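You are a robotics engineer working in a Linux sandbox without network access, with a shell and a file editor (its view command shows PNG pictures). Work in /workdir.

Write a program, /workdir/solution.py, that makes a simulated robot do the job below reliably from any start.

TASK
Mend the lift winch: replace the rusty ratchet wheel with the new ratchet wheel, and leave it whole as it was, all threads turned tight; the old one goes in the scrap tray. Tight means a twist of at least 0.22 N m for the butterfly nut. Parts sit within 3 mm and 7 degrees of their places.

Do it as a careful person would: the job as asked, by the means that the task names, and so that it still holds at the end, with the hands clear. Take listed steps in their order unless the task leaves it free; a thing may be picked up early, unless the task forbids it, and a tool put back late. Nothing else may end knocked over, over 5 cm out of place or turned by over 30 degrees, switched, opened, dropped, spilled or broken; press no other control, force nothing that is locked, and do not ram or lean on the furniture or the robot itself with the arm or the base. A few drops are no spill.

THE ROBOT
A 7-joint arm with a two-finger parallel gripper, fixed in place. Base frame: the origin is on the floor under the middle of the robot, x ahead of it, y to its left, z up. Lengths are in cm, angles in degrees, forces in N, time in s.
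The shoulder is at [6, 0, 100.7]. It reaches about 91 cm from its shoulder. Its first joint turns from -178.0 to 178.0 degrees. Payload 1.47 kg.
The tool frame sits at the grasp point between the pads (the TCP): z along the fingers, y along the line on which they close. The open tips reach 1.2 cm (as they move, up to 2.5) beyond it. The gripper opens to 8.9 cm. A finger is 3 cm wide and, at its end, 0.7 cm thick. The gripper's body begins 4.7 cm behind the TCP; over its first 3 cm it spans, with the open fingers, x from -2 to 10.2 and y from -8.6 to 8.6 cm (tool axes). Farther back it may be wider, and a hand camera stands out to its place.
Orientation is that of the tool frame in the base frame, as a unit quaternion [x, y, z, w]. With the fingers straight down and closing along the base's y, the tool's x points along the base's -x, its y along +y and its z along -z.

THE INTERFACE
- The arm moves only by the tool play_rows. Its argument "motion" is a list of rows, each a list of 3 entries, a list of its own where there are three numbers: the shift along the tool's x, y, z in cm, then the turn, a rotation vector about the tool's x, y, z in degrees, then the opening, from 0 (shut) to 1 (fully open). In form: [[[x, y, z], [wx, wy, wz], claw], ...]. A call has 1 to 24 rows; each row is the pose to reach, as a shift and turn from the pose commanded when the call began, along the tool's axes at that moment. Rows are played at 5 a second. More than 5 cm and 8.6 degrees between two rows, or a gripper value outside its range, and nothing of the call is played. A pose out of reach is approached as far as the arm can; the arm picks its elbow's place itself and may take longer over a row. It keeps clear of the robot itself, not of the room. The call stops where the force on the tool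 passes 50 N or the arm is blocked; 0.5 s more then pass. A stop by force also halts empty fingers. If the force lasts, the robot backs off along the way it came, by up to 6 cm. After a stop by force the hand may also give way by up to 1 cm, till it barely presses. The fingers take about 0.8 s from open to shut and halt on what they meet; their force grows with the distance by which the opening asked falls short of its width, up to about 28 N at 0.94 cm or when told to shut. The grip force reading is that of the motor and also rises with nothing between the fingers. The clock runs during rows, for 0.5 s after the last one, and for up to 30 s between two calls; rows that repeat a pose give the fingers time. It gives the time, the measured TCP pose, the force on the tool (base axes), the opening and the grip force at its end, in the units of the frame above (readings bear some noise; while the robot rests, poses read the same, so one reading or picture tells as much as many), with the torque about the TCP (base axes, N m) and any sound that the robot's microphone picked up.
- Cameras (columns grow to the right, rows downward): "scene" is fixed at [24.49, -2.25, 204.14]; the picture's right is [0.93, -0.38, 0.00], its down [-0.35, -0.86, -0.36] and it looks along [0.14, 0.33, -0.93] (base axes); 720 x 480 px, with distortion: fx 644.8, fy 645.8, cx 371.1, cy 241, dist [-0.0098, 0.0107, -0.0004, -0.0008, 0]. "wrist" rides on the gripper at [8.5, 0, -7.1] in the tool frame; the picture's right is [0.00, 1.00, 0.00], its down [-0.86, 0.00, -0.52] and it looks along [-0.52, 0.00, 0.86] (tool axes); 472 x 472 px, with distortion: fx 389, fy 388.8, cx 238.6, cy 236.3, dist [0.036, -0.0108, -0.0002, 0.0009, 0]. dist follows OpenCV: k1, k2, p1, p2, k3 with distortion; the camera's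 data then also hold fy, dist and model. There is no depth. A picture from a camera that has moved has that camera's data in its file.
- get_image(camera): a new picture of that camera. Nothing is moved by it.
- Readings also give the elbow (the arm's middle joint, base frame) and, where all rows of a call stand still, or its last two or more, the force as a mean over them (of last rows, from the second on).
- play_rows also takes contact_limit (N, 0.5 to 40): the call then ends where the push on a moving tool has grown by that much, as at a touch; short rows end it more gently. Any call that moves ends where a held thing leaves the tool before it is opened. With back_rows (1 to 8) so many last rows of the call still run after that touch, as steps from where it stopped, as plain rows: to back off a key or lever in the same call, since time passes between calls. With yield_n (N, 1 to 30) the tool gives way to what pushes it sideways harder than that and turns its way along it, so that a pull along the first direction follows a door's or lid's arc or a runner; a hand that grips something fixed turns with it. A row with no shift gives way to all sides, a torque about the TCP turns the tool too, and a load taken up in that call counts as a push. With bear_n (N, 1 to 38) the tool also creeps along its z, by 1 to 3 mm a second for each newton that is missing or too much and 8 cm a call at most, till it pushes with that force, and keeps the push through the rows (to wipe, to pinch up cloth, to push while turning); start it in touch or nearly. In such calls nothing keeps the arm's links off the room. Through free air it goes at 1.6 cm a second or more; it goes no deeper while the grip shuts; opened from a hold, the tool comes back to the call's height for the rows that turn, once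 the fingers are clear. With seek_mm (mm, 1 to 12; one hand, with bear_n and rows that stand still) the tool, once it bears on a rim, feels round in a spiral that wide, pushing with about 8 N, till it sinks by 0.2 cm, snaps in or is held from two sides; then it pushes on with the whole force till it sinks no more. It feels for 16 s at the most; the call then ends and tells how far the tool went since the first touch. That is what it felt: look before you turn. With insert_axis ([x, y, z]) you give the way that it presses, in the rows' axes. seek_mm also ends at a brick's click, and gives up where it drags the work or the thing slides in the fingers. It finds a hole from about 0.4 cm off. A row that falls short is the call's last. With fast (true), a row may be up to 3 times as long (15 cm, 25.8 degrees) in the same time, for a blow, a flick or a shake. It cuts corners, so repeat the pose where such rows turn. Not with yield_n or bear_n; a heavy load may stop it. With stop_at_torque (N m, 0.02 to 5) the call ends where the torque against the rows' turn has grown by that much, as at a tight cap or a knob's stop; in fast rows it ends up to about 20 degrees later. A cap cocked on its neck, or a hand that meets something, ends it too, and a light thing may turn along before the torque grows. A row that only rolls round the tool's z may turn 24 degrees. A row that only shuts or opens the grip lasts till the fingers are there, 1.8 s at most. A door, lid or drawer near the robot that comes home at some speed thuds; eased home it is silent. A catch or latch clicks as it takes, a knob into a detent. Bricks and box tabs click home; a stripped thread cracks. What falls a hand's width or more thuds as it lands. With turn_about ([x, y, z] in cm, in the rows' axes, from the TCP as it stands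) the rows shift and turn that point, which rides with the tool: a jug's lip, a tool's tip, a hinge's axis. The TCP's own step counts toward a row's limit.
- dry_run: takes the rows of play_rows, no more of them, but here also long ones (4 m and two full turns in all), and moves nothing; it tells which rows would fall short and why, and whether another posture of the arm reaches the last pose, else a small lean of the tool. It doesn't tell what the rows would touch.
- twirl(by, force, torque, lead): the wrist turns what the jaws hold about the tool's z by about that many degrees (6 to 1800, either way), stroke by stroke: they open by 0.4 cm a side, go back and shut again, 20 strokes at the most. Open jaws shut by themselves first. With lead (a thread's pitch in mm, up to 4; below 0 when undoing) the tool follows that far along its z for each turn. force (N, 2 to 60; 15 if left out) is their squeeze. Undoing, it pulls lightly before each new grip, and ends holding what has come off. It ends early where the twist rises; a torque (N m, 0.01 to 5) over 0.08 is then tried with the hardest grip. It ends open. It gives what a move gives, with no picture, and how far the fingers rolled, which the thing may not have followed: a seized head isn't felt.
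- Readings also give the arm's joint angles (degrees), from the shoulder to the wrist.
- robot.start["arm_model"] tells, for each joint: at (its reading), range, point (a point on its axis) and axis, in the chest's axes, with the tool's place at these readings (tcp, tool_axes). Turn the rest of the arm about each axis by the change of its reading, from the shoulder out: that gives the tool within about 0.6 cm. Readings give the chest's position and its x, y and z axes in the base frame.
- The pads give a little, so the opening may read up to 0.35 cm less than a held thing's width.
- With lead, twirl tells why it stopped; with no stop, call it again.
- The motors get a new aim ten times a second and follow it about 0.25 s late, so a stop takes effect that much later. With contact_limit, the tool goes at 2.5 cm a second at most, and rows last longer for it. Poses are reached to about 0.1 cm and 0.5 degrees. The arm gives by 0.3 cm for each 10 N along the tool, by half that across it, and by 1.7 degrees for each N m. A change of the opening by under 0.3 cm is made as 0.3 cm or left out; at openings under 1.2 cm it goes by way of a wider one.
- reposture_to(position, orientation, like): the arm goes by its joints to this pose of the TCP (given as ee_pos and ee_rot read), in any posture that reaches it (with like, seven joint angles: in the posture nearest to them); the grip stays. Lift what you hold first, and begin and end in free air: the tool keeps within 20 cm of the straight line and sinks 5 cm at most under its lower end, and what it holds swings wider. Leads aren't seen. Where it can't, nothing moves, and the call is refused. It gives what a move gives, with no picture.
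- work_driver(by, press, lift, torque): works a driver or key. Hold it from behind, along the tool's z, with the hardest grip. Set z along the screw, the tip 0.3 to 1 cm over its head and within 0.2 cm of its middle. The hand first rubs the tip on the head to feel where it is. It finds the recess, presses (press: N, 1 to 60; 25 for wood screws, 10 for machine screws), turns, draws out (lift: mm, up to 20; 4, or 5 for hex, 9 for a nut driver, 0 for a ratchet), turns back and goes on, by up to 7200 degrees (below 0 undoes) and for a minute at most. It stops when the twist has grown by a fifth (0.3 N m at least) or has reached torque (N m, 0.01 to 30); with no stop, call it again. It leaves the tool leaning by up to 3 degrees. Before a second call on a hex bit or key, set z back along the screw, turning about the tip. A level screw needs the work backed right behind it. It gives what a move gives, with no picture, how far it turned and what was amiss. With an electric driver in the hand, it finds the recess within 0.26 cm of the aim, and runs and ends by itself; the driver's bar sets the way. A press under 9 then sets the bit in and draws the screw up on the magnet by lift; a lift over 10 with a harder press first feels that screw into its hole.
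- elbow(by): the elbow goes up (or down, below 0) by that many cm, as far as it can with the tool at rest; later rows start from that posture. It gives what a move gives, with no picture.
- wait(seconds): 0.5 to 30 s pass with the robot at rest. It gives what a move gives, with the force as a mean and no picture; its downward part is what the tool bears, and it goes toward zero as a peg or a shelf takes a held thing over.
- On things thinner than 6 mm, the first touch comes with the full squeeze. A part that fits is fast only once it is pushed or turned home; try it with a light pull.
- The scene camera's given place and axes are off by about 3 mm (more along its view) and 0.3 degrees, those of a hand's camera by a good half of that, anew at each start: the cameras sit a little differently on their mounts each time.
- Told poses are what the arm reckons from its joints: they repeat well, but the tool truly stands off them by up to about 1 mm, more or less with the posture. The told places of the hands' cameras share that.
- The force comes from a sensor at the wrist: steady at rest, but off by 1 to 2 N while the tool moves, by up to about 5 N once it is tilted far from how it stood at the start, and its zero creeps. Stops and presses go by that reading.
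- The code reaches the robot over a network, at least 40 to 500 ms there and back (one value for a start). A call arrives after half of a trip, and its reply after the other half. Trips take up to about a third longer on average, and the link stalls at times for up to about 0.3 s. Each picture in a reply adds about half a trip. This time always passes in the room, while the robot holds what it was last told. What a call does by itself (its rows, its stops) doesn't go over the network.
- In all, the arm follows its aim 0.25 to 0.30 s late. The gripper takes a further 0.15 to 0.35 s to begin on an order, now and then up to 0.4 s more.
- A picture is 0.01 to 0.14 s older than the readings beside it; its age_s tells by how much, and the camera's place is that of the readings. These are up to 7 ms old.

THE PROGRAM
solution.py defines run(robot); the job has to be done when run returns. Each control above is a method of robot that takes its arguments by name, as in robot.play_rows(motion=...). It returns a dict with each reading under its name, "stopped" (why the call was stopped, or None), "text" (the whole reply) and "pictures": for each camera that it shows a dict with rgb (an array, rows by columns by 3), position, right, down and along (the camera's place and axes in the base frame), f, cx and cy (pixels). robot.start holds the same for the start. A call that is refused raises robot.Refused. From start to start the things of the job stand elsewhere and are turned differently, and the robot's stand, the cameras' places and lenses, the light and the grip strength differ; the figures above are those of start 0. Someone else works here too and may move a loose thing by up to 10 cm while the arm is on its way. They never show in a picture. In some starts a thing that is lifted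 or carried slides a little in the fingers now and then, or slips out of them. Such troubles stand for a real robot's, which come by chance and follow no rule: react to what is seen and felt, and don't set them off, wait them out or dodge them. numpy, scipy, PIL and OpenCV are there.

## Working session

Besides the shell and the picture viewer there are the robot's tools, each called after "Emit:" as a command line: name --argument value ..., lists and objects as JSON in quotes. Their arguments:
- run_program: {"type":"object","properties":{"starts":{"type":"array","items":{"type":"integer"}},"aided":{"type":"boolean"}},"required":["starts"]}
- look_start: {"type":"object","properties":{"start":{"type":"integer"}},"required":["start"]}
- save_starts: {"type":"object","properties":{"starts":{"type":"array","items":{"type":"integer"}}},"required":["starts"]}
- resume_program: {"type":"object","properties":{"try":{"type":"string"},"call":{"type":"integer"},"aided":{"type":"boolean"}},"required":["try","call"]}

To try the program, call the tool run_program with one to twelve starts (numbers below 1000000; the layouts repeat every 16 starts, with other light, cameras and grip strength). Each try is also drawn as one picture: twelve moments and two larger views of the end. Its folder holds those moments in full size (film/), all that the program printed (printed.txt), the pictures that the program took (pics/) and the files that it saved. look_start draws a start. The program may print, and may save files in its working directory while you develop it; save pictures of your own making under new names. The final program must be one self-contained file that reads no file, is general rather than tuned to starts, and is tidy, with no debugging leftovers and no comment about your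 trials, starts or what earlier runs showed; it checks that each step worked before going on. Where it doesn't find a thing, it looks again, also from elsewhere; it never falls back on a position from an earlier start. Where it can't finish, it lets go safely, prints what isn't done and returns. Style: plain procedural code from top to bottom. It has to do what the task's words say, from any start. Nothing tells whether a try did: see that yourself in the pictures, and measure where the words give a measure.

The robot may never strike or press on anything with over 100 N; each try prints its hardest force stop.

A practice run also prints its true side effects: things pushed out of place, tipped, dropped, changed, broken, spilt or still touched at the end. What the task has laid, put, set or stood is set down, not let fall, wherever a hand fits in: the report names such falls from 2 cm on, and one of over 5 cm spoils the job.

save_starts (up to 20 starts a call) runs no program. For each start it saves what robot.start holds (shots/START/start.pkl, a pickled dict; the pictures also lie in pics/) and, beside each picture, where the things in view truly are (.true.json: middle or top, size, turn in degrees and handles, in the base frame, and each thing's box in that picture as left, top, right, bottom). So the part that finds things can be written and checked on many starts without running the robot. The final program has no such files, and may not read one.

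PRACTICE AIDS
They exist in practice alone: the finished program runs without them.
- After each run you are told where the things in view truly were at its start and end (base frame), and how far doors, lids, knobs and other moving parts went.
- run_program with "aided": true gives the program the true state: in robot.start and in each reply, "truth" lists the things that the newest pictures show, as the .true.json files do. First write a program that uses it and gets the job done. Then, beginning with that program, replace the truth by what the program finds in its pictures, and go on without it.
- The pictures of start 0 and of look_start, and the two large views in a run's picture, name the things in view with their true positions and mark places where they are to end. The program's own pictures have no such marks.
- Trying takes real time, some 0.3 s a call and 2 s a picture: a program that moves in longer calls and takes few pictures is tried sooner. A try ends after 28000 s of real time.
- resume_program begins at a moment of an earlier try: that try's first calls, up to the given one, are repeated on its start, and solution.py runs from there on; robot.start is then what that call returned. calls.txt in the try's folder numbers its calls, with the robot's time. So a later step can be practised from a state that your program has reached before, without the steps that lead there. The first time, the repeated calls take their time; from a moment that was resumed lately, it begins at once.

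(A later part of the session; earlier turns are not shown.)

```bash
cd /workdir/dev && cat models.py find.py
```

```text
# ---------------------------------------------------------------- the winch and its parts
# The winch's frame lies on the table under the spindle, with x toward the guard's stud.
# A part's frame lies at the bottom of its bore (for the guard: under its large hole).

DIRECTIONS = np.array([spin(137.5 * k * Z) @ [np.sqrt(1 - z * z), 0, z] for k, z in enumerate(np.linspace(-0.99, 0.99, 80))])


def base_shape():
    shapes = [prism(oblong(-8.5, 8.5, -5.98, 5.98), 0, 0.45), prism(oblong(-6.2, 6.6, -4.17, 4.17), 3.56, 3.98),
              solid(oblong(-5.8, 6.0, -3.9, 3.9), 0.4, 3.7), wire(level(oblong(-3.04, 3.04, -5.75, -4.3), 0.45)),
              solid(oblong(-0.6, 0.6, -0.6, 0.6), 4, 8.6), wire(level(oblong(-0.5, 0.5, -0.5, 0.5), 8.8)),
              post(0, 0, 0.31, 8.6, 9.97, 12, False), post(4.6, 0, 0.31, 4, 7.03, 12, False)]
    for x in (-7.45, 7.45):
        for y in (-4.84, 4.84):
            shapes += [wire(level(circle(x, y, 0.96), 0.65), 9), solid(circle(x, y, 0.8, 8), 0.4, 1.15)]
    return join(*shapes)


def wheel_shape():
    angle = np.radians(np.repeat(np.arange(12) * 30.0, 2) + np.tile([0, 1.6], 12))
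    teeth = np.tile([2.426, 1.965], 12)[:, None] * np.column_stack([np.cos(angle), np.sin(angle)])
    shapes = [solid(np.array([[0, 0], teeth[k - 1], teeth[k]]), 0, 0.82) for k in range(0, 24, 2)]
    shapes += [wire(level(teeth, z), 0.25) for z in (0, 0.82)]
    shapes += [wire(level(oblong(-0.625, 0.625, -0.625, 0.625), z), 0.1) for z in (0, 2.2)]
    return join(solid(teeth[1::2], 0, 0.82), post(0, 0, 1.19, 0.82, 2.2), *shapes)


def guard_shape():
    top = oblong(-3, 6.2, -2.9, 2.9)
    shapes = [wire(level(top, 1.9)), solid(top, 1.6, 1.9)]
    shapes += [wire(level(hole, z), 9) for hole in (circle(0, 0, 1.28), circle(4.6, 0, 0.478, 12)) for z in (1.6, 1.9)]
    for y in (-2.9, 2.9):
        shapes += [solid(oblong(-3, 6.2, *sorted([y, 0.9 * y])), 0, 1.9),
                   wire([[-3, y, 1.9], [-3, y, 0], [6.2, y, 0], [6.2, y, 1.9]], closed=False)]
    return join(*shapes)


def crank_shape():
    bore = [wire(level(oblong(-0.63, 0.63, -0.63, 0.63), z), 0.2) for z in (0, 2.62)]
    return join(post(0, 0, 1.46, 0, 2.62), prism(oblong(-10.46, -1.0, -0.88, 0.88), 2.14, 2.56), *bore,
                post(-9.47, 0, 1.12, 3.3, 5.8, foot=False), solid(circle(-9.47, 0, 1.0, 12), 2.56, 6.5))


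def nut_shape():
    outline = np.array([[0.81, 0.06], [1.84, 1.22], [1.78, 1.86], [1.64, 2.08], [1.02, 1.96], [0.6, 1.0]])
    ribs = [wire([[x, z, -0.19], [x, z, 0.19]], 0.12, closed=False) for x, z in outline[[1, 3, 4]]]
    wing = moved(join(prism(outline, -0.19, 0.19, 0.15), *ribs), pose(roll=90))
    bore = [wire(level(circle(0, 0, 0.49, 16), z), 9) for z in (0, 1.07)]
    return join(wing, moved(wing, pose(yaw=180)), post(0, 0, 0.83, 0, 1.07), *bore)


def tray_shape():
    rims = [wire(level(oblong(-x, x, -y, y), z)) for x, y, z in ((6.48, 4.99, 2.8), (6.25, 4.76, 2.8), (6.48, 4.99, 0))]
    walls = [moved(solid(oblong(*wall), 0, 2.8), pose(yaw=yaw)) for yaw in (0, 180)
             for wall in ((6.25, 6.48, -4.99, 4.99), (-6.48, 6.48, 4.76, 4.99))]
    return join(solid(oblong(-6.3, 6.3, -4.8, 4.8), 0, 0.4), *rims, *walls)


def sights(shape, middle, gap):
    """What a shape shows toward each of the DIRECTIONS: 48 edge points, the same a little farther
    along their edges, and 24 points that lie a gap outside its outline."""
    out = []
    for direction in DIRECTIONS:
        eye = middle + 30 * direction
        points, along = visible_edges(shape, eye)
        across = gap * unit(np.cross(along, direction))
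        beside = np.vstack([points + across, points - across])
        beside = beside[~hidden(2 * beside - eye, eye, shape['solids'], -0.5 * gap)]
        out.append(np.vstack([some[np.linspace(0, len(some) - 1, n).astype(int)]
                              for some, n in ((points, 48), (points + 0.1 * along, 48), (beside, 24))]))
    return np.array(out)


def thing(name, shape, spots, period, tip=0.0, **facts):
    """spots: (colour, points that show it); period: the turn after which it looks the same; tip: its pitch
    when it stands on the table; twins: poses in which it looks nearly the same. A part also has its seat on the winch, the heights over it at which it
    enters and at which it is clear, its grips (tool poses) and its width in them, and pinches (middle, closing direction, width)
    by which it can be taken when it lies askew."""
    spots = [(colour, np.asarray(points, float)) for colour, points in spots]
    body = np.vstack([shape['points'], *(points for _, points in spots)])
    middle = spots[0][1].mean(axis=0)
    size = np.linalg.norm(body - body.mean(axis=0), axis=1).max()
    facts = dict(frame=None, last_seen=None, mounted=False, fallen=False, dropped=False, regripped=False, threaded=False, round=False, pinches=[], twins=[]) | facts
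    return SimpleNamespace(name=name, shape=shape, spots=spots, period=period, body=body, middle=middle, size=size,
                           upright=pose(pitch=tip), sights=sights(shape, middle, 0.25 + 0.05 * size), **facts)


def resting(thing, frame):
    """The pose, turned like the frame, in which a thing lies on the level z = 0 with its middle over the origin."""
    return pose(-np.append(at(frame, thing.middle)[:2], at(frame, thing.body)[:, 2].min())) @ frame


def make_wheel(name, colour):
    body = np.vstack([level(circle(0, 0, 1.6, 12), 0.6), level(circle(0, 0, 0.95, 6), 1.8)])
    grips = [pose(yaw=heading) @ pose([0, 0, 1.0 + 1.5 * np.sin(np.radians(lean))], pitch=-lean) @ hand([0, 0, 2.51])
             for lean in (0, 12, 24) for heading in range(0, 360, 15)]
    pinches = [([0, 0, z], spin(angle * Z) @ X, width) for z, width in ((0.41, 4.8), (1.7, 2.38)) for angle in range(0, 180, 30)]
    return thing(name, wheel_shape(), [(colour, body)], 90, seat=pose([0, 0, 4]), entry=4.8, clear=6.0, grips=grips, width=2.33,
                 pinches=pinches + [([0, 0, 1.1], Z, 2.2)], round=True, twins=[pose(yaw=30), pose(yaw=60)])


def make_guard():
    top = [[x, y, 1.75] for x in (-2.5, -1, 1, 2.5, 4, 5.7) for y in (-2.4, -1.6, 1.6, 2.4)]
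    pinches = [([x, 0, 0.95], Y, 5.81) for x in (1.6, -1, 4.2)] + [([1.6, y, 0.95], Z, 1.9) for y in (-2, 2)]
    pinches += [([x, y, 0.6], Y, 0.3) for x in (1.6, -2, 5.2) for y in (-2.75, 2.75)]
    return thing('ratchet guard', guard_shape(), [('yellow', top)], 360, seat=pose([0, 0, 4]), entry=1.5, clear=6.0,
                 grips=[hand([1.6, 0, 2.45]), hand([1.6, 0, 2.45], 180)], width=5.81, pinches=pinches, twins=[pose(3.2 * X, 180)])


def make_crank():
    handle = [[-9.47 + x, y, z] for x, y in circle(0, 0, 0.7, 4) for z in (3.5, 5, 6.4)]
    steel = np.vstack([level(circle(0, 0, 1.1, 6), 1.8), [[x, 0, 2.35] for x in range(-7, -1)]])
    pinches = [([-9.47, 0, 4.9], X, 2.24), ([-4.3, 0, 2.35], Y, 1.8), ([-4.3, 0, 2.35], Z, 0.42), ([0, 0, 1.2], X, 2.92)]
    return thing('crank', crank_shape(), [('red', handle), ('dark', steel)], 360, tip=-12.8, seat=pose([0, 0, 6.2]), entry=2.6, clear=3.8,
                 grips=[hand([-3.9, 0, 3.72]), hand([-3.9, 0, 3.72], 180)], width=1.8, pinches=pinches)


def make_nut(name, seat):
    body = np.vstack([level(circle(0, 0, 0.65, 6), 0.9), [[x, 0, abs(x) + 0.15] for x in (-1.6, -1.3, -1, 1, 1.3, 1.6)]])
    pinches = [([0, 0, 1.3], X, 3.68), ([0, 0, 1.04], Z, 2.08), ([0, 0, 0.53], Y, 1.66)] + [([x, 0, 1.55], Y, 0.4) for x in (-1.35, 1.35)]
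    return thing(name, nut_shape(), [('yellow', body)], 180, seat=pose(seat), entry=0.4, clear=0.5,
                 grips=[hand([0, 0, 3.7]), hand([0, 0, 3.7], 180)], width=0.41, pinches=pinches, threaded=True)


def make_tray():
    floor = [[x, y, 0.3] for x in (-5.8, -3, 3, 5.8) for y in (-4.3, 0, 4.3)]
    rim = [[x, y, 2.6] for x in (-6, 0, 6) for y in (-4.7, 4.7)]
    return thing('scrap tray', tray_shape(), [('red', floor + rim)], 180,
                 grips=[hand([0, 0, 9], heading) for heading in range(0, 360, 30)], width=7.2)


def make_winch(parts):
    """The whole winch, with the given parts on their seats."""
    guard = [[x, y, 5.9] for x in (-2, 0, 2, 4, 5.7) for y in (-2.3, 2.3)]
    plate = [[x, y, 0.45] for x in (-5.5, -4, 4, 5.5) for y in (-5.3, 5.3)] + \
            [[x, y, 0.45] for x in (-7.8, 7.8) for y in (-3, -1.5, 1.5, 3)] + \
            [[x, y, 4] for x in (-5.3, -2, 2, 5) for y in (-3.6, 3.6)]
    handle = [[-9.47, 0, z] for z in (10, 11, 12)]
    shape = join(base_shape(), *(moved(part.shape, part.seat) for part in parts))
    return thing('winch', shape, [('yellow', guard), ('blue', plate), ('red', handle)], 360)


# ---------------------------------------------------------------- finding things in pictures

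def tints(view):
    """How red, how yellow and how bright each pixel is."""
    light = np.log(cv2.GaussianBlur(view['rgb'], (0, 0), 0.7) + 4)
    return np.dstack([light[..., 0] - light[..., 1], light[..., 1] - light[..., 2], light[..., 1]])


def paint(view, table_tint):
    """Sorts the pixels into colours, judged against the table's tint."""
    red, yellow, bright = np.moveaxis(tints(view) - table_tint, -1, 0)
    warm = red + yellow
    masks = {'table': (np.abs(warm) < 0.12) & (np.abs(red - yellow) < 0.12) & (bright < 0.45),
             'yellow': (yellow > 0.17) & (red < 0.3), 'red': (red > 0.33) & (yellow < 0.1),
             'rust': (red > 0.12) & (red < 0.36) & (np.abs(yellow - 0.09) < 0.13),
             'blue': warm < -0.27, 'grey': (warm < -0.12) & (warm > -0.45) & (bright > -0.7),
             'dark': (warm < -0.14) & (warm > -0.55), 'paper': (bright > 0.4) & (warm < 0),
             'shade': (warm < 0) & (warm > -0.27) & (bright < -0.1)}
    view['colours'] = {name: np.pad(mask[1:-1, 1:-1], 1).astype(np.float32) for name, mask in masks.items()}


def indices(view, pixels):
    return tuple(np.clip(np.round(pixels[..., k]), 0, view['rgb'].shape[1 - k] - 1).astype(int) for k in (1, 0))


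def shows(view, colour, points):
    """For each point, whether the picture has that colour there."""
    return view['colours'][colour][indices(view, project(view, points))]


def clues(view, thing, known):
    """Layers that speak for a thing: two for the direction of edges, one where its outline can't end, and
    one for each of its colours. What the known things (shape, pose, colour) explain counts less."""
    lines, alike = np.zeros((2, *view['rgb'].shape[:2]), np.float32)
    for shape, frame, colour in known:
        lines[indices(view, edges_in_view(view, shape, frame)[1])] = 1
        if colour == thing.spots[0][0]:
            cv2.fillConvexPoly(alike, cv2.convexHull(project(view, at(frame, shape['points'])).astype(np.int32)), 1)
    down, right = np.gradient(view['rgb'] / (0.6 + view['rgb'].mean(axis=2, keepdims=True) / 250), axis=(0, 1))
    grain = np.dstack([(down ** 2 - right ** 2).sum(axis=2), -2 * (down * right).sum(axis=2)])
    strength = np.clip((np.linalg.norm(grain, axis=2) ** 0.5 - 2) / 6, 0, 1) * (1 - 0.7 * cv2.dilate(lines, np.ones((5, 5))))
    colours = [view['colours'][colour] for colour, _ in thing.spots]
    alike = cv2.dilate(alike, np.ones((5, 5)))
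    return np.dstack([unit(grain) * strength[..., None], np.max(colours, axis=0) * (1 - alike),
                      *(mask * (1 - 0.25 * alike) for mask in colours)]).astype(np.float32)


def likeness(view, layers, thing, frames):
    """For each of many poses: how well the thing's edges and how well its colours agree with the clues."""
    turns, places = frames[:, :3, :3], frames[:, None, :3, 3]
    eyes = ((view['camera'][:3, 3] - places) @ turns)[:, 0] - thing.middle
    spots = np.vstack([points for _, points in thing.spots])
    cloud = np.hstack([thing.sights[(eyes @ DIRECTIONS.T).argmax(axis=1)], np.tile(spots, (len(frames), 1, 1))])
    pixels = project(view, cloud @ turns.transpose(0, 2, 1) + places)
    seen = layers[indices(view, pixels)] * in_frame(view, pixels)[..., None]
    x, y = np.moveaxis(unit(pixels[:, 48:96] - pixels[:, :48]), -1, 0)
    own = np.repeat(3 + np.arange(len(thing.spots)), [len(points) for _, points in thing.spots])
    return ((seen[:, :48, 0] * (x * x - y * y) + seen[:, :48, 1] * 2 * x * y).mean(axis=1),
            seen[:, 120 + np.arange(len(spots)), own].mean(axis=1) - 0.6 * seen[:, 96:120, 2].mean(axis=1))


def shaken(thing, frames, steps):
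    """The poses, each shifted and turned about the thing's centre by its step."""
    out, centre = frames.copy(), thing.body.mean(axis=0)
    out[:, :3, :3] = Rotation.from_rotvec(steps[:, 3:]).as_matrix() @ frames[:, :3, :3]
    out[:, :3, 3] += steps[:, :3] + (frames - out)[:, :3, :3] @ centre
    return out


def search(views, thing, guesses, slack, known=()):
    """Improves many guessed poses at once, from coarse to fine. Gives the best one and its merit (0 to 1)."""
    if not len(guesses):
        return None, 0.0
    random = np.random.default_rng(0)
    sharp = [clues(view, thing, known) for view in views]
    scale = (np.array(slack) > 0) / np.repeat([1, 0.6 * thing.size], 3)
    frames, spread = guesses, 0.2 + 0.1 * thing.size
    for chains in (240, 120, 60, 30):
        layers = []
        for view, image in zip(views, sharp):
            blur = 0.4 * spread * view['focal'][0] / np.median(np.linalg.norm(frames[:, :3, 3] - view['camera'][:3, 3], axis=1))
            layers.append(cv2.GaussianBlur(image, (0, 0), blur))
            layers[-1][..., :2] *= 1 + blur / 4

        def score(poses):
            return np.concatenate([sum(sum(likeness(view, image, thing, some)) for view, image in zip(views, layers))
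                                   for some in np.array_split(poses, 1 + len(poses) // 1000)])

        frames = frames[np.argsort(-score(frames))[:chains]]
        for _ in range(max(np.count_nonzero(slack) - 1, 2)):
            steps = random.normal(0, spread, (len(frames), 16, 6)) * scale * np.linspace(0, 1, 16)[:, None]
            trials = shaken(thing, np.repeat(frames, 16, axis=0), steps.reshape(-1, 6))
            frames = trials[16 * np.arange(len(frames)) + score(trials).reshape(-1, 16).argmax(axis=1)]
        spread *= 0.6
    distinct = []
    for frame in frames[np.argsort(-score(frames))]:
        if all(apart(frame, other)[0] > 0.3 or apart(frame, other)[1] > 10 for other in distinct):
            distinct.append(frame)
    best = max((refine(views, thing, frame, slack, known) for frame in distinct[:5]), key=merit_of)
    return max([best] + [refine(views, thing, best[0] @ twin, slack, known) for twin in thing.twins], key=merit_of)


def merit_of(found):
    return found[1]


def refine(views, thing, guess, slack, known=()):
    """A thing's pose near a guess, with a merit that counts both its edges and its colours."""
    views = [view for view in views if in_frame(view, project(view, at(guess, thing.middle)))]
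    if not views:
        return guess, 0.0
    cover = [planes for shape, frame, _ in known for planes in moved(shape, frame)['solids']]
    frame, edges = fit(views, thing.shape, guess, slack, (5, 3.5, 2.5, 1.5), cover)
    grain, colour = np.mean([likeness(view, clues(view, thing, known), thing, frame[None]) for view in views], axis=0)[:, 0]
    #DBG LAST[:] = edges, grain, colour
    return frame, float(np.sqrt(edges * max(colour, 0) * np.clip(0.3 + 2 * grain, 0, 1)))


def lattice(xs, ys, zs):
    return np.stack(np.meshgrid(xs, ys, zs, indexing='ij'), axis=-1).reshape(-1, 3).astype(float)


def scattered(thing, places, turns, count):
    """Random poses that have the thing's middle at one of the places, and one of the turns plus any yaw."""
    if not len(places):
        return []
    random = np.random.default_rng(0)
    frames = np.tile(np.eye(4), (count, 1, 1))
    frames[:, :3, :3] = spin(np.outer(random.uniform(0, 360, count), Z)) @ random.choice(turns, count)
    frames[:, :3, 3] = random.choice(places, count) - frames[:, :3, :3] @ thing.middle
    return frames


def search_upright(views, thing, places, slack, known=()):
    """Searches for a thing that stands upright on one of the places."""
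    places = places + at(resting(thing, thing.upright), thing.middle)
    places = places[np.any([shows(view, thing.spots[0][0], places) > 0 for view in views], axis=0)]
    return search(views, thing, scattered(thing, places, [thing.upright[:3, :3]], 8000), slack, known)


def spot_winch(view, winch, heights):
    """The winch's pose in a view, on a table at one of the heights, with its merit."""
    paint(view, np.median(tints(view).reshape(-1, 3), axis=0))
    return search_upright([view], winch, lattice(range(-90, 90), range(-90, 90), heights), [2, 2, 3, 0, 0, 8])
```

```bash
cd /workdir/dev && cat motion.py && cat debug.py drop.py ed.py h.py
```

```text
# ---------------------------------------------------------------- moving the hand
# The job holds the robot, its last reading, the pose and opening last asked for (aim, opening),
# the part in the hand (load) and all that has been found so far.

WIDEST = 8.88
ROOM = 1.6
SHOULDER = np.array([6.0, 0.0, 100.7])


class Trouble(Exception):
    """A step can't be finished."""


class Hemmed(Trouble):
    """A part lies where the fingers can't get at it."""


class Lost(Exception):
    """A part isn't where it should be, and has to be found and fetched anew."""


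def bearing(frame):
    return np.degrees(np.arctan2(frame[1, 3] - SHOULDER[1], frame[0, 3] - SHOULDER[0]))


def overreach(tool):
    """How far the wrist would lie beyond what the arm reaches with ease."""
    wrist = at(inv(tool), SHOULDER) + 24.7 * Z
    return np.hypot(wrist[2], np.linalg.norm(wrist[:2]) - 7.6) - 64.2


def in_reach(tool):
    return pose(-1.15 * max(overreach(tool), 0) * spin(bearing(tool) * Z) @ X) @ tool


def tool_now(job):
    tool = pose(job.reading['ee_pos'])
    tool[:3, :3] = Rotation.from_quat(job.reading['ee_rot']).as_matrix()
    return tool


def way(job, start, goal, step=4.5):
    """Poses from start to goal. The wrist goes round the way that keeps it off its limits."""
    a, b = (np.append(f[:3, 3], Rotation.from_matrix(f[:3, :3]).as_euler('ZYX', degrees=True)) for f in (start, goal))
    change = np.append(b[:3] - a[:3], wrap(b[3:] - a[3:]))
    if abs(change[3]) > 20:
        unwound = bearing(start) - job.reading['joint angles'][6]
        change[3] = bearing(goal) + wrap(b[3] - bearing(goal)) - unwound - wrap(a[3] - unwound)
    n = int(np.ceil(max(np.linalg.norm(change[:3]) / step, np.abs(change[3:]).sum() / 8, 1e-6)))
    return [pose(v[:3], *v[3:]) for v in np.linspace(a, a + change, n + 1)[1:]]


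def playable(job, rows):
    """The rows, with steps put in where one lies too far from the one before."""
    out, last = [], job.aim
    for goal, opening in rows:
        shift, angle = apart(last, goal)
        rolls = shift < 1e-6 and np.allclose(last[:3, 2], goal[:3, 2])
        count = int(np.ceil(max(shift / 4.9, angle / (23.95 if rolls else 8.5), 1)))
        step = np.append((goal - last)[:3, 3], Rotation.from_matrix(goal[:3, :3] @ last[:3, :3].T).as_rotvec(degrees=True))
        out += [(nudged(last, step * k / count), opening) for k in range(1, count + 1)]
        last = goal
    return out


def play(job, rows, **options):
    """Plays rows of (tool pose, opening) and tells whether they were stopped."""
    stopped = False
    while rows and not stopped:
        rows = playable(job, rows)
        batch, rows, motion = rows[:24], rows[24:], []
        for goal, opening in batch:
            step = inv(job.aim) @ goal
            motion.append([step[:3, 3].round(4).tolist(),
                           Rotation.from_matrix(step[:3, :3]).as_rotvec(degrees=True).round(4).tolist(),
                           float(np.clip(opening / WIDEST, 0, 1))])
        job.reading = job.robot.play_rows(motion=motion, **options)
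        job.aim, job.opening = batch[-1]
        stopped = bool(job.reading['stopped'])
        if stopped or apart(job.aim, tool_now(job))[0] > 0.6 or 'out of reach' in job.reading['text']:
            job.aim = tool_now(job)
        #DBG log_play(job, motion, options)
        if job.load and has_slipped(job):
            raise Lost(f'the {let_go(job).name} slipped out of the fingers')
    return stopped


def has_slipped(job):
    least = job.load.grip.width * (0.85 if job.load.grip.plain else 0.7) - 0.05
    return job.reading['opening'] < least or 'left the tool' in str(job.reading['stopped'])


def let_go(job):
    """Opens the fingers and gives up the part in them as fallen."""
    part, job.load = job.load, None
    part.frame, part.dropped = job.aim @ part.held, True
    lose(part, fallen=True)
    set_opening(job, part.grip.width + ROOM)
    return part


def lose(thing, fallen=False):
    """Forgets where a thing is, and notes where to start looking for it. A fallen one may lie any way up."""
    if thing.frame is not None:
        thing.last_seen = at(thing.frame, thing.middle)
    thing.frame, thing.mounted, thing.fallen = None, False, fallen or thing.fallen


def rest(job):
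    """Stands still for a moment; gives the force and the torque."""
    play(job, [(job.aim, job.opening)] * 3)
    return np.array(job.reading['wrist_force']), np.array(job.reading['torque'])


def set_opening(job, opening):
    play(job, [(job.aim, opening)])
    return job.reading['opening']


def glide(job, poses, opening=None):
    """Moves through free air, and keeps the aim in step with where the arm arrives."""
    if play(job, [(tool, job.opening if opening is None else opening) for tool in poses]):
        rest(job)
        raise Trouble('the arm was stopped on its way')
    job.aim = pose(0.3 * (tool_now(job) - job.aim)[:3, 3]) @ job.aim


def creep(job, goal, limit, step=0.25):
    """Moves slowly in a straight line and tells whether a touch of limit N stopped it."""
    start = job.aim
    stopped = play(job, [(tool, job.opening) for tool in way(job, start, goal, step)], contact_limit=limit)
    if stopped:
        line = (goal - start)[:3, 3]
        on_line = pose(line * (line @ (job.aim - goal)[:3, 3]) / max(line @ line, 1e-9)) @ goal
        if apart(on_line, job.aim)[0] < 0.6:
            job.aim = on_line
    return stopped


def raise_elbow(job):
    """Brings the elbow back up; turns of the wrist let it wander."""
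    job.reading = job.robot.elbow(by=15)
    job.aim = pose(0.5 * (tool_now(job) - job.aim)[:3, 3]) @ job.aim


def ease_arm(job):
    """Takes the empty hand up and the arm back to its plain posture, if it has wandered from that."""
    angles = job.reading['joint angles']
    if abs(angles[2]) > 35 or abs(angles[4]) > 60 or angles[5] < 10:
        up = raised(job.aim, max(job.winch[2, 3] + 24 - job.aim[2, 3], 0))
        glide(job, way(job, job.aim, in_reach(up)))
        turn = np.clip(wrap(bearing(up) - yaw_of(up)), -120, 120)
        goal = in_reach(hand(up[:3, 3], bearing(up) - turn))
        glide(job, way(job, job.aim, goal))
        try:
            job.reading = job.robot.reposture_to(position=goal[:3, 3].tolist(), like=[bearing(goal), 20, 0, 100, 0, 60, turn],
                                                 orientation=Rotation.from_matrix(goal[:3, :3]).as_quat().tolist())
            job.aim = tool_now(job)
        except job.robot.Refused:
            #DBG traceback.print_exc(file=LOG)
            raise_elbow(job)
        #DBG print('eased', angles, brief(job))


def hand_boxes(opening, gap=0.0):
    """The hand as boxes in the tool frame, (lowest corner, highest corner), with a gap left between the fingers."""
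    half, tip = opening / 2, tip_depth(opening)
    layers = ((1.6, 0.9, tip), (1.7, 1.5, tip - 1.5), (2, 2.8, tip - 3.4), (2.2, 4.3, tip - 4.9))
    jaws = [([-x, y0, -12], [x, y1, z]) for x, out, z in layers for y0, y1 in ((gap / 2, half + out), (-half - out, -gap / 2))]
    return jaws + [([-2.2, -half, -12], [2.2, half, -4.6]), ([0, -2.6, -30], [10.8, 2.6, -4.6]), ([-7.5, -6, -40], [5, 6, -7.7])]


@cache
def hand_corners(opening):
    return np.vstack([lattice(*zip(low, high)) for low, high in hand_boxes(opening, opening)])


def load_box(part):
    points = at(part.held, part.body)
    return points.min(axis=0) - 0.3, points.max(axis=0) + [0.3, 0.3, 1.0]


def others(job, but=None):
    """The things whose places are known, but for one and for what the hand holds."""
    return [thing for thing in job.things if thing.frame is not None and thing is not but and thing is not job.load]


def obstacles(job, but=None):
    return np.vstack([job.card, at(job.winch, job.base['points']), *(at(t.frame, t.body) for t in others(job, but))])


def clearance(points, tool, boxes):
    local = at(inv(tool), points)
    return min(np.linalg.norm(np.maximum(np.maximum(low - local, local - high), 0), axis=1).min() for low, high in boxes)


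def travel(job, goal, opening=None):
    """Takes the hand up, across and down to the goal, high enough to clear all that is known."""
    opening = job.opening if opening is None else opening
    boxes = hand_boxes(max(opening, job.reading['opening'])) + ([load_box(job.load)] if job.load else [])
    points = obstacles(job)
    for height in job.winch[2, 3] + np.arange(10, 36):
        start, end = (in_reach(raised(tool, max(height - tool[2, 3], 0))) for tool in (job.aim, goal))
        if min(clearance(points, in_reach(tool), boxes) for tool in [start] + way(job, start, end, 1.5)) > 1.5:
            break
    step = 1.8 if job.load else 4.5
    if start[2, 3] > job.aim[2, 3] + 0.3:
        glide(job, way(job, job.aim, start, 0.8 * step))
    down = [end] + way(job, end, goal, 0.8 * step) if end[2, 3] > goal[2, 3] + 0.3 else way(job, end, goal)
    glide(job, [in_reach(tool) for tool in way(job, job.aim, end, step)] + down, opening)


def back_door(job, tool):
    """The pose behind the winch by which the part in the hand goes to or from a pose over its seat.
    That keeps the part away from the table's edge."""
    points, boxes = obstacles(job), hand_boxes(job.reading['opening']) + [load_box(job.load)]
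    for shift in ((-7, 8, 1), (-4, 9, 1), (0, 9.5, 1), (0, 5, 1)):
        door = in_reach(pose(job.winch[:3, :3] @ shift) @ tool)
        if all(clearance(points, step, boxes) > 0.5 for step in way(job, tool, door, 1.5)[3:] + [door]):
            return door
    return raised(tool, 0.5)


def handiest(job, tools, opening, but=None):
    """Which of the tool poses leaves the most room, within reach and with little turning or leaning."""
    points, boxes = obstacles(job, but), hand_boxes(opening)

    def cost(tool):
        turn = wrap(yaw_of(tool) - bearing(tool))
        return (-10 * min(clearance(points, tool, boxes), 2.5) + 40 * max(overreach(tool), 0)
                + 0.02 * abs(turn - wrap(yaw_of(job.aim) - bearing(job.aim))) + 0.4 * max(abs(turn) - 140, 0)
                + 0.4 * (180 - lean_of(tool)))
    return int(np.argmin([cost(tool) for tool in tools]))


import pickle, sys, traceback
np.set_printoptions(precision=2, suppress=True, linewidth=200)
COUNT=[0]; LAST=[]
import builtins, os
LOG=sys.stdout if os.getcwd().endswith('/dev') else open('log.txt','a',buffering=1)
def print(*a,**k):
    builtins.print(*a,**k,file=LOG)
    if LOG is not sys.stdout and str(a[0]).startswith(('Stopped','The new','Taking')): builtins.print(*a,**k)
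def brief(job):
    r=job.reading
    return f"t={r['time']} p={r['ee_pos']} yaw={yaw_of(tool_now(job)):.1f} F={r['wrist_force']} T={r['torque']} op={r['opening']} j={np.round(r['joint angles']).astype(int).tolist()}".replace(', ',',')
def show(fr):
    if fr is None: return 'None'
    return f"{np.round(fr[:3,3],2)} ypr {np.round(Rotation.from_matrix(fr[:3,:3]).as_euler('ZYX',degrees=True),1)}"
def truth_of(job,part):
    key={'crank':'crank','ratchet guard':'guard','new wheel':'new','rusty wheel':'rusty','scrap tray':'tray'}.get(part.name,'nut')
    return [(t.get('centre'), t['yaw'], t.get('tilt')) for t in job.reading.get('truth', []) if key in t['name']] or ''
def log_play(job,motion,options):
    r=job.reading
    extra=[l for l in r['text'].split('\n') if not l.split(':')[0] in ('time','ee_pos','ee_rot','wrist_force','torque','opening','grip_force','joint angles','elbow','chest position','chest axes') and not l.startswith('joints allow') and not l.startswith('truth')]
    with open('plays.txt','a') as f:
        f.write(f"{len(motion)} {options} {brief(job)} err={(tool_now(job)-job.aim)[:3,3].round(2)} load={job.load.name if job.load else None} {extra}\n")
    for l in extra:
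        if 'force on the tool changed' not in l and 'torque grew' not in l and 'mean' not in l and 'stops so far' not in l: print('   !!', r['time'], l[:200])
def log_look(job,picture):
    COUNT[0]+=1
    state={k:v for k,v in job.reading.items() if k!='pictures'}
    know=dict(winch=job.winch,fix=job.fix,tint=job.tint,table=job.table,card=job.card,load=job.load.name if job.load else None,things={t.name:dict(frame=t.frame,mounted=t.mounted,held=getattr(t,'held',None),grip=getattr(t,'grip',None)) for t in job.things})
    pickle.dump(dict(pictures={'wrist':picture},state=state,know=know),open(f'v{COUNT[0]:02d}.pkl','wb'))
    cv2.imwrite(f'v{COUNT[0]:02d}.jpg',picture['rgb'][:,:,::-1],[1,92])
    print(f'   [v{COUNT[0]:02d}] t={job.reading["time"]}')
def log_map(job,name,card):
    im=np.dstack([card*200,job.table*160,card*200]).astype(np.uint8).transpose(1,0,2)[::-1]
    cv2.imwrite(name+'.png',cv2.resize(im,None,fx=3,fy=3,interpolation=cv2.INTER_NEAREST))

SEED=5; CHANCE=0.5
DROP=SimpleNamespace(rng=None,load=None,left=None,count={},grip=None)
_play=play
def play(job,rows,**options):
    d=DROP
    if d.rng is None: d.rng=np.random.default_rng(int(abs(sum(job.robot.start['ee_pos'])*1000+job.robot.start['pictures']['scene']['f']*10))+SEED)
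    if job.load is None: d.load=None
    elif d.load is None:
        d.load=job.load; d.left=None
        if d.count.get(job.load.name,0)<2 and d.rng.random()<CHANCE:
            d.left=d.rng.uniform(1.5,16) if d.rng.random()<0.65 else d.rng.uniform(16,42)
    if job.load and d.left is not None:
        last=job.aim
        for k,(tool,op) in enumerate(rows):
            d.left-=apart(last,tool)[0]; last=tool
            if d.left<0 and k<18 and op==0:
                part=job.load; d.left=None; d.count[part.name]=d.count.get(part.name,0)+1
                some=rows[k:k+2]; wide=min(job.reading['opening']+1.2,8.88)
                rows=rows[:k]+[(t,wide) for t,_ in some]+[(some[-1][0],wide)]*2+[(some[-1][0],0)]*4
                print('DROP',part.name,at(inv(job.winch)@tool@part.held,[0,0,0]).round(1),'plain' if part.grip.plain else 'pinch',job.reading['time'])
                _play(job,rows)
                print('not dropped')
                return True if options else False
    return _play(job,rows,**options)
import re
def sub(f,a,b,n=1):
    s=open(f).read(); assert s.count(a)>=1,(f,a[:60]); open(f,'w').write(s.replace(a,b) if n==0 else s.replace(a,b,n))
def func(f,name,new):
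    s=open(f).read(); m=re.search(r'(?ms)^def '+name+r'\(.*?(?=^\n\n(?:def |# ---|@|class )|\Z)',s); assert m,name
    open(f,'w').write(s[:m.start()]+new.strip('\n')+'\n'+s[m.end():])
from sol import *
import pickle, glob
def load(run,n):
    d=pickle.load(open(f'/workdir/runs/{run}/v{n:02d}.pkl','rb'))
    k=d['know']; st=d['state']
    job=SimpleNamespace(reading=st)
    tool=tool_now(job)
    v=make_view(d['pictures']['wrist'],k['fix'],moved(fingers(st['opening']),tool)['solids'])
    if k['tint'] is not None: paint(v,k['tint'])
    return v,k,st,tool
def over(v,items,sc=2,crop=None):
    im=cv2.resize(v['rgb'].astype(np.uint8),None,fx=sc,fy=sc,interpolation=cv2.INTER_CUBIC)
    for shape,fr,col in items:
        p,px,n=edges_in_view(v,shape,fr)
        for x,y in px: cv2.circle(im,(int((x+.5)*sc),int((y+.5)*sc)),1,col,-1)
    return im
def save(ims,name='v.png',cols=3):
    h=max(i.shape[0] for i in ims); w=max(i.shape[1] for i in ims)
    rows=(len(ims)+cols-1)//cols
    out=np.zeros((rows*h,cols*w,3),np.uint8)
    for k,i in enumerate(ims): out[k//cols*h:k//cols*h+i.shape[0],k%cols*w:k%cols*w+i.shape[1]]=i
    cv2.imwrite('/workdir/dev/'+name,out[:,:,::-1])

def job_at(run,n):
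    v,k,st,tool=load(run,n)
    job=new_job(SimpleNamespace(start=st))
    job.winch,job.fix,job.tint,job.table,job.card=k['winch'],k['fix'],k['tint'],k['table'],k['card']
    m=np.zeros(GRID,bool); m[cells_of(job,job.card)]=True; job.behind=np.cumsum(filled(m),axis=1)>0; job.table=job.table&~job.behind
    for t in job.things:
        d=k['things'][t.name]; t.frame,t.mounted=d['frame'],d['mounted']
        if d['held'] is not None: t.held=d['held']
        t.grip=d.get('grip') or SimpleNamespace(tool=t.grips[0],width=t.width,plain=True,back=Z)
        if t.name==k['load']: job.load=t
    return job,v
```

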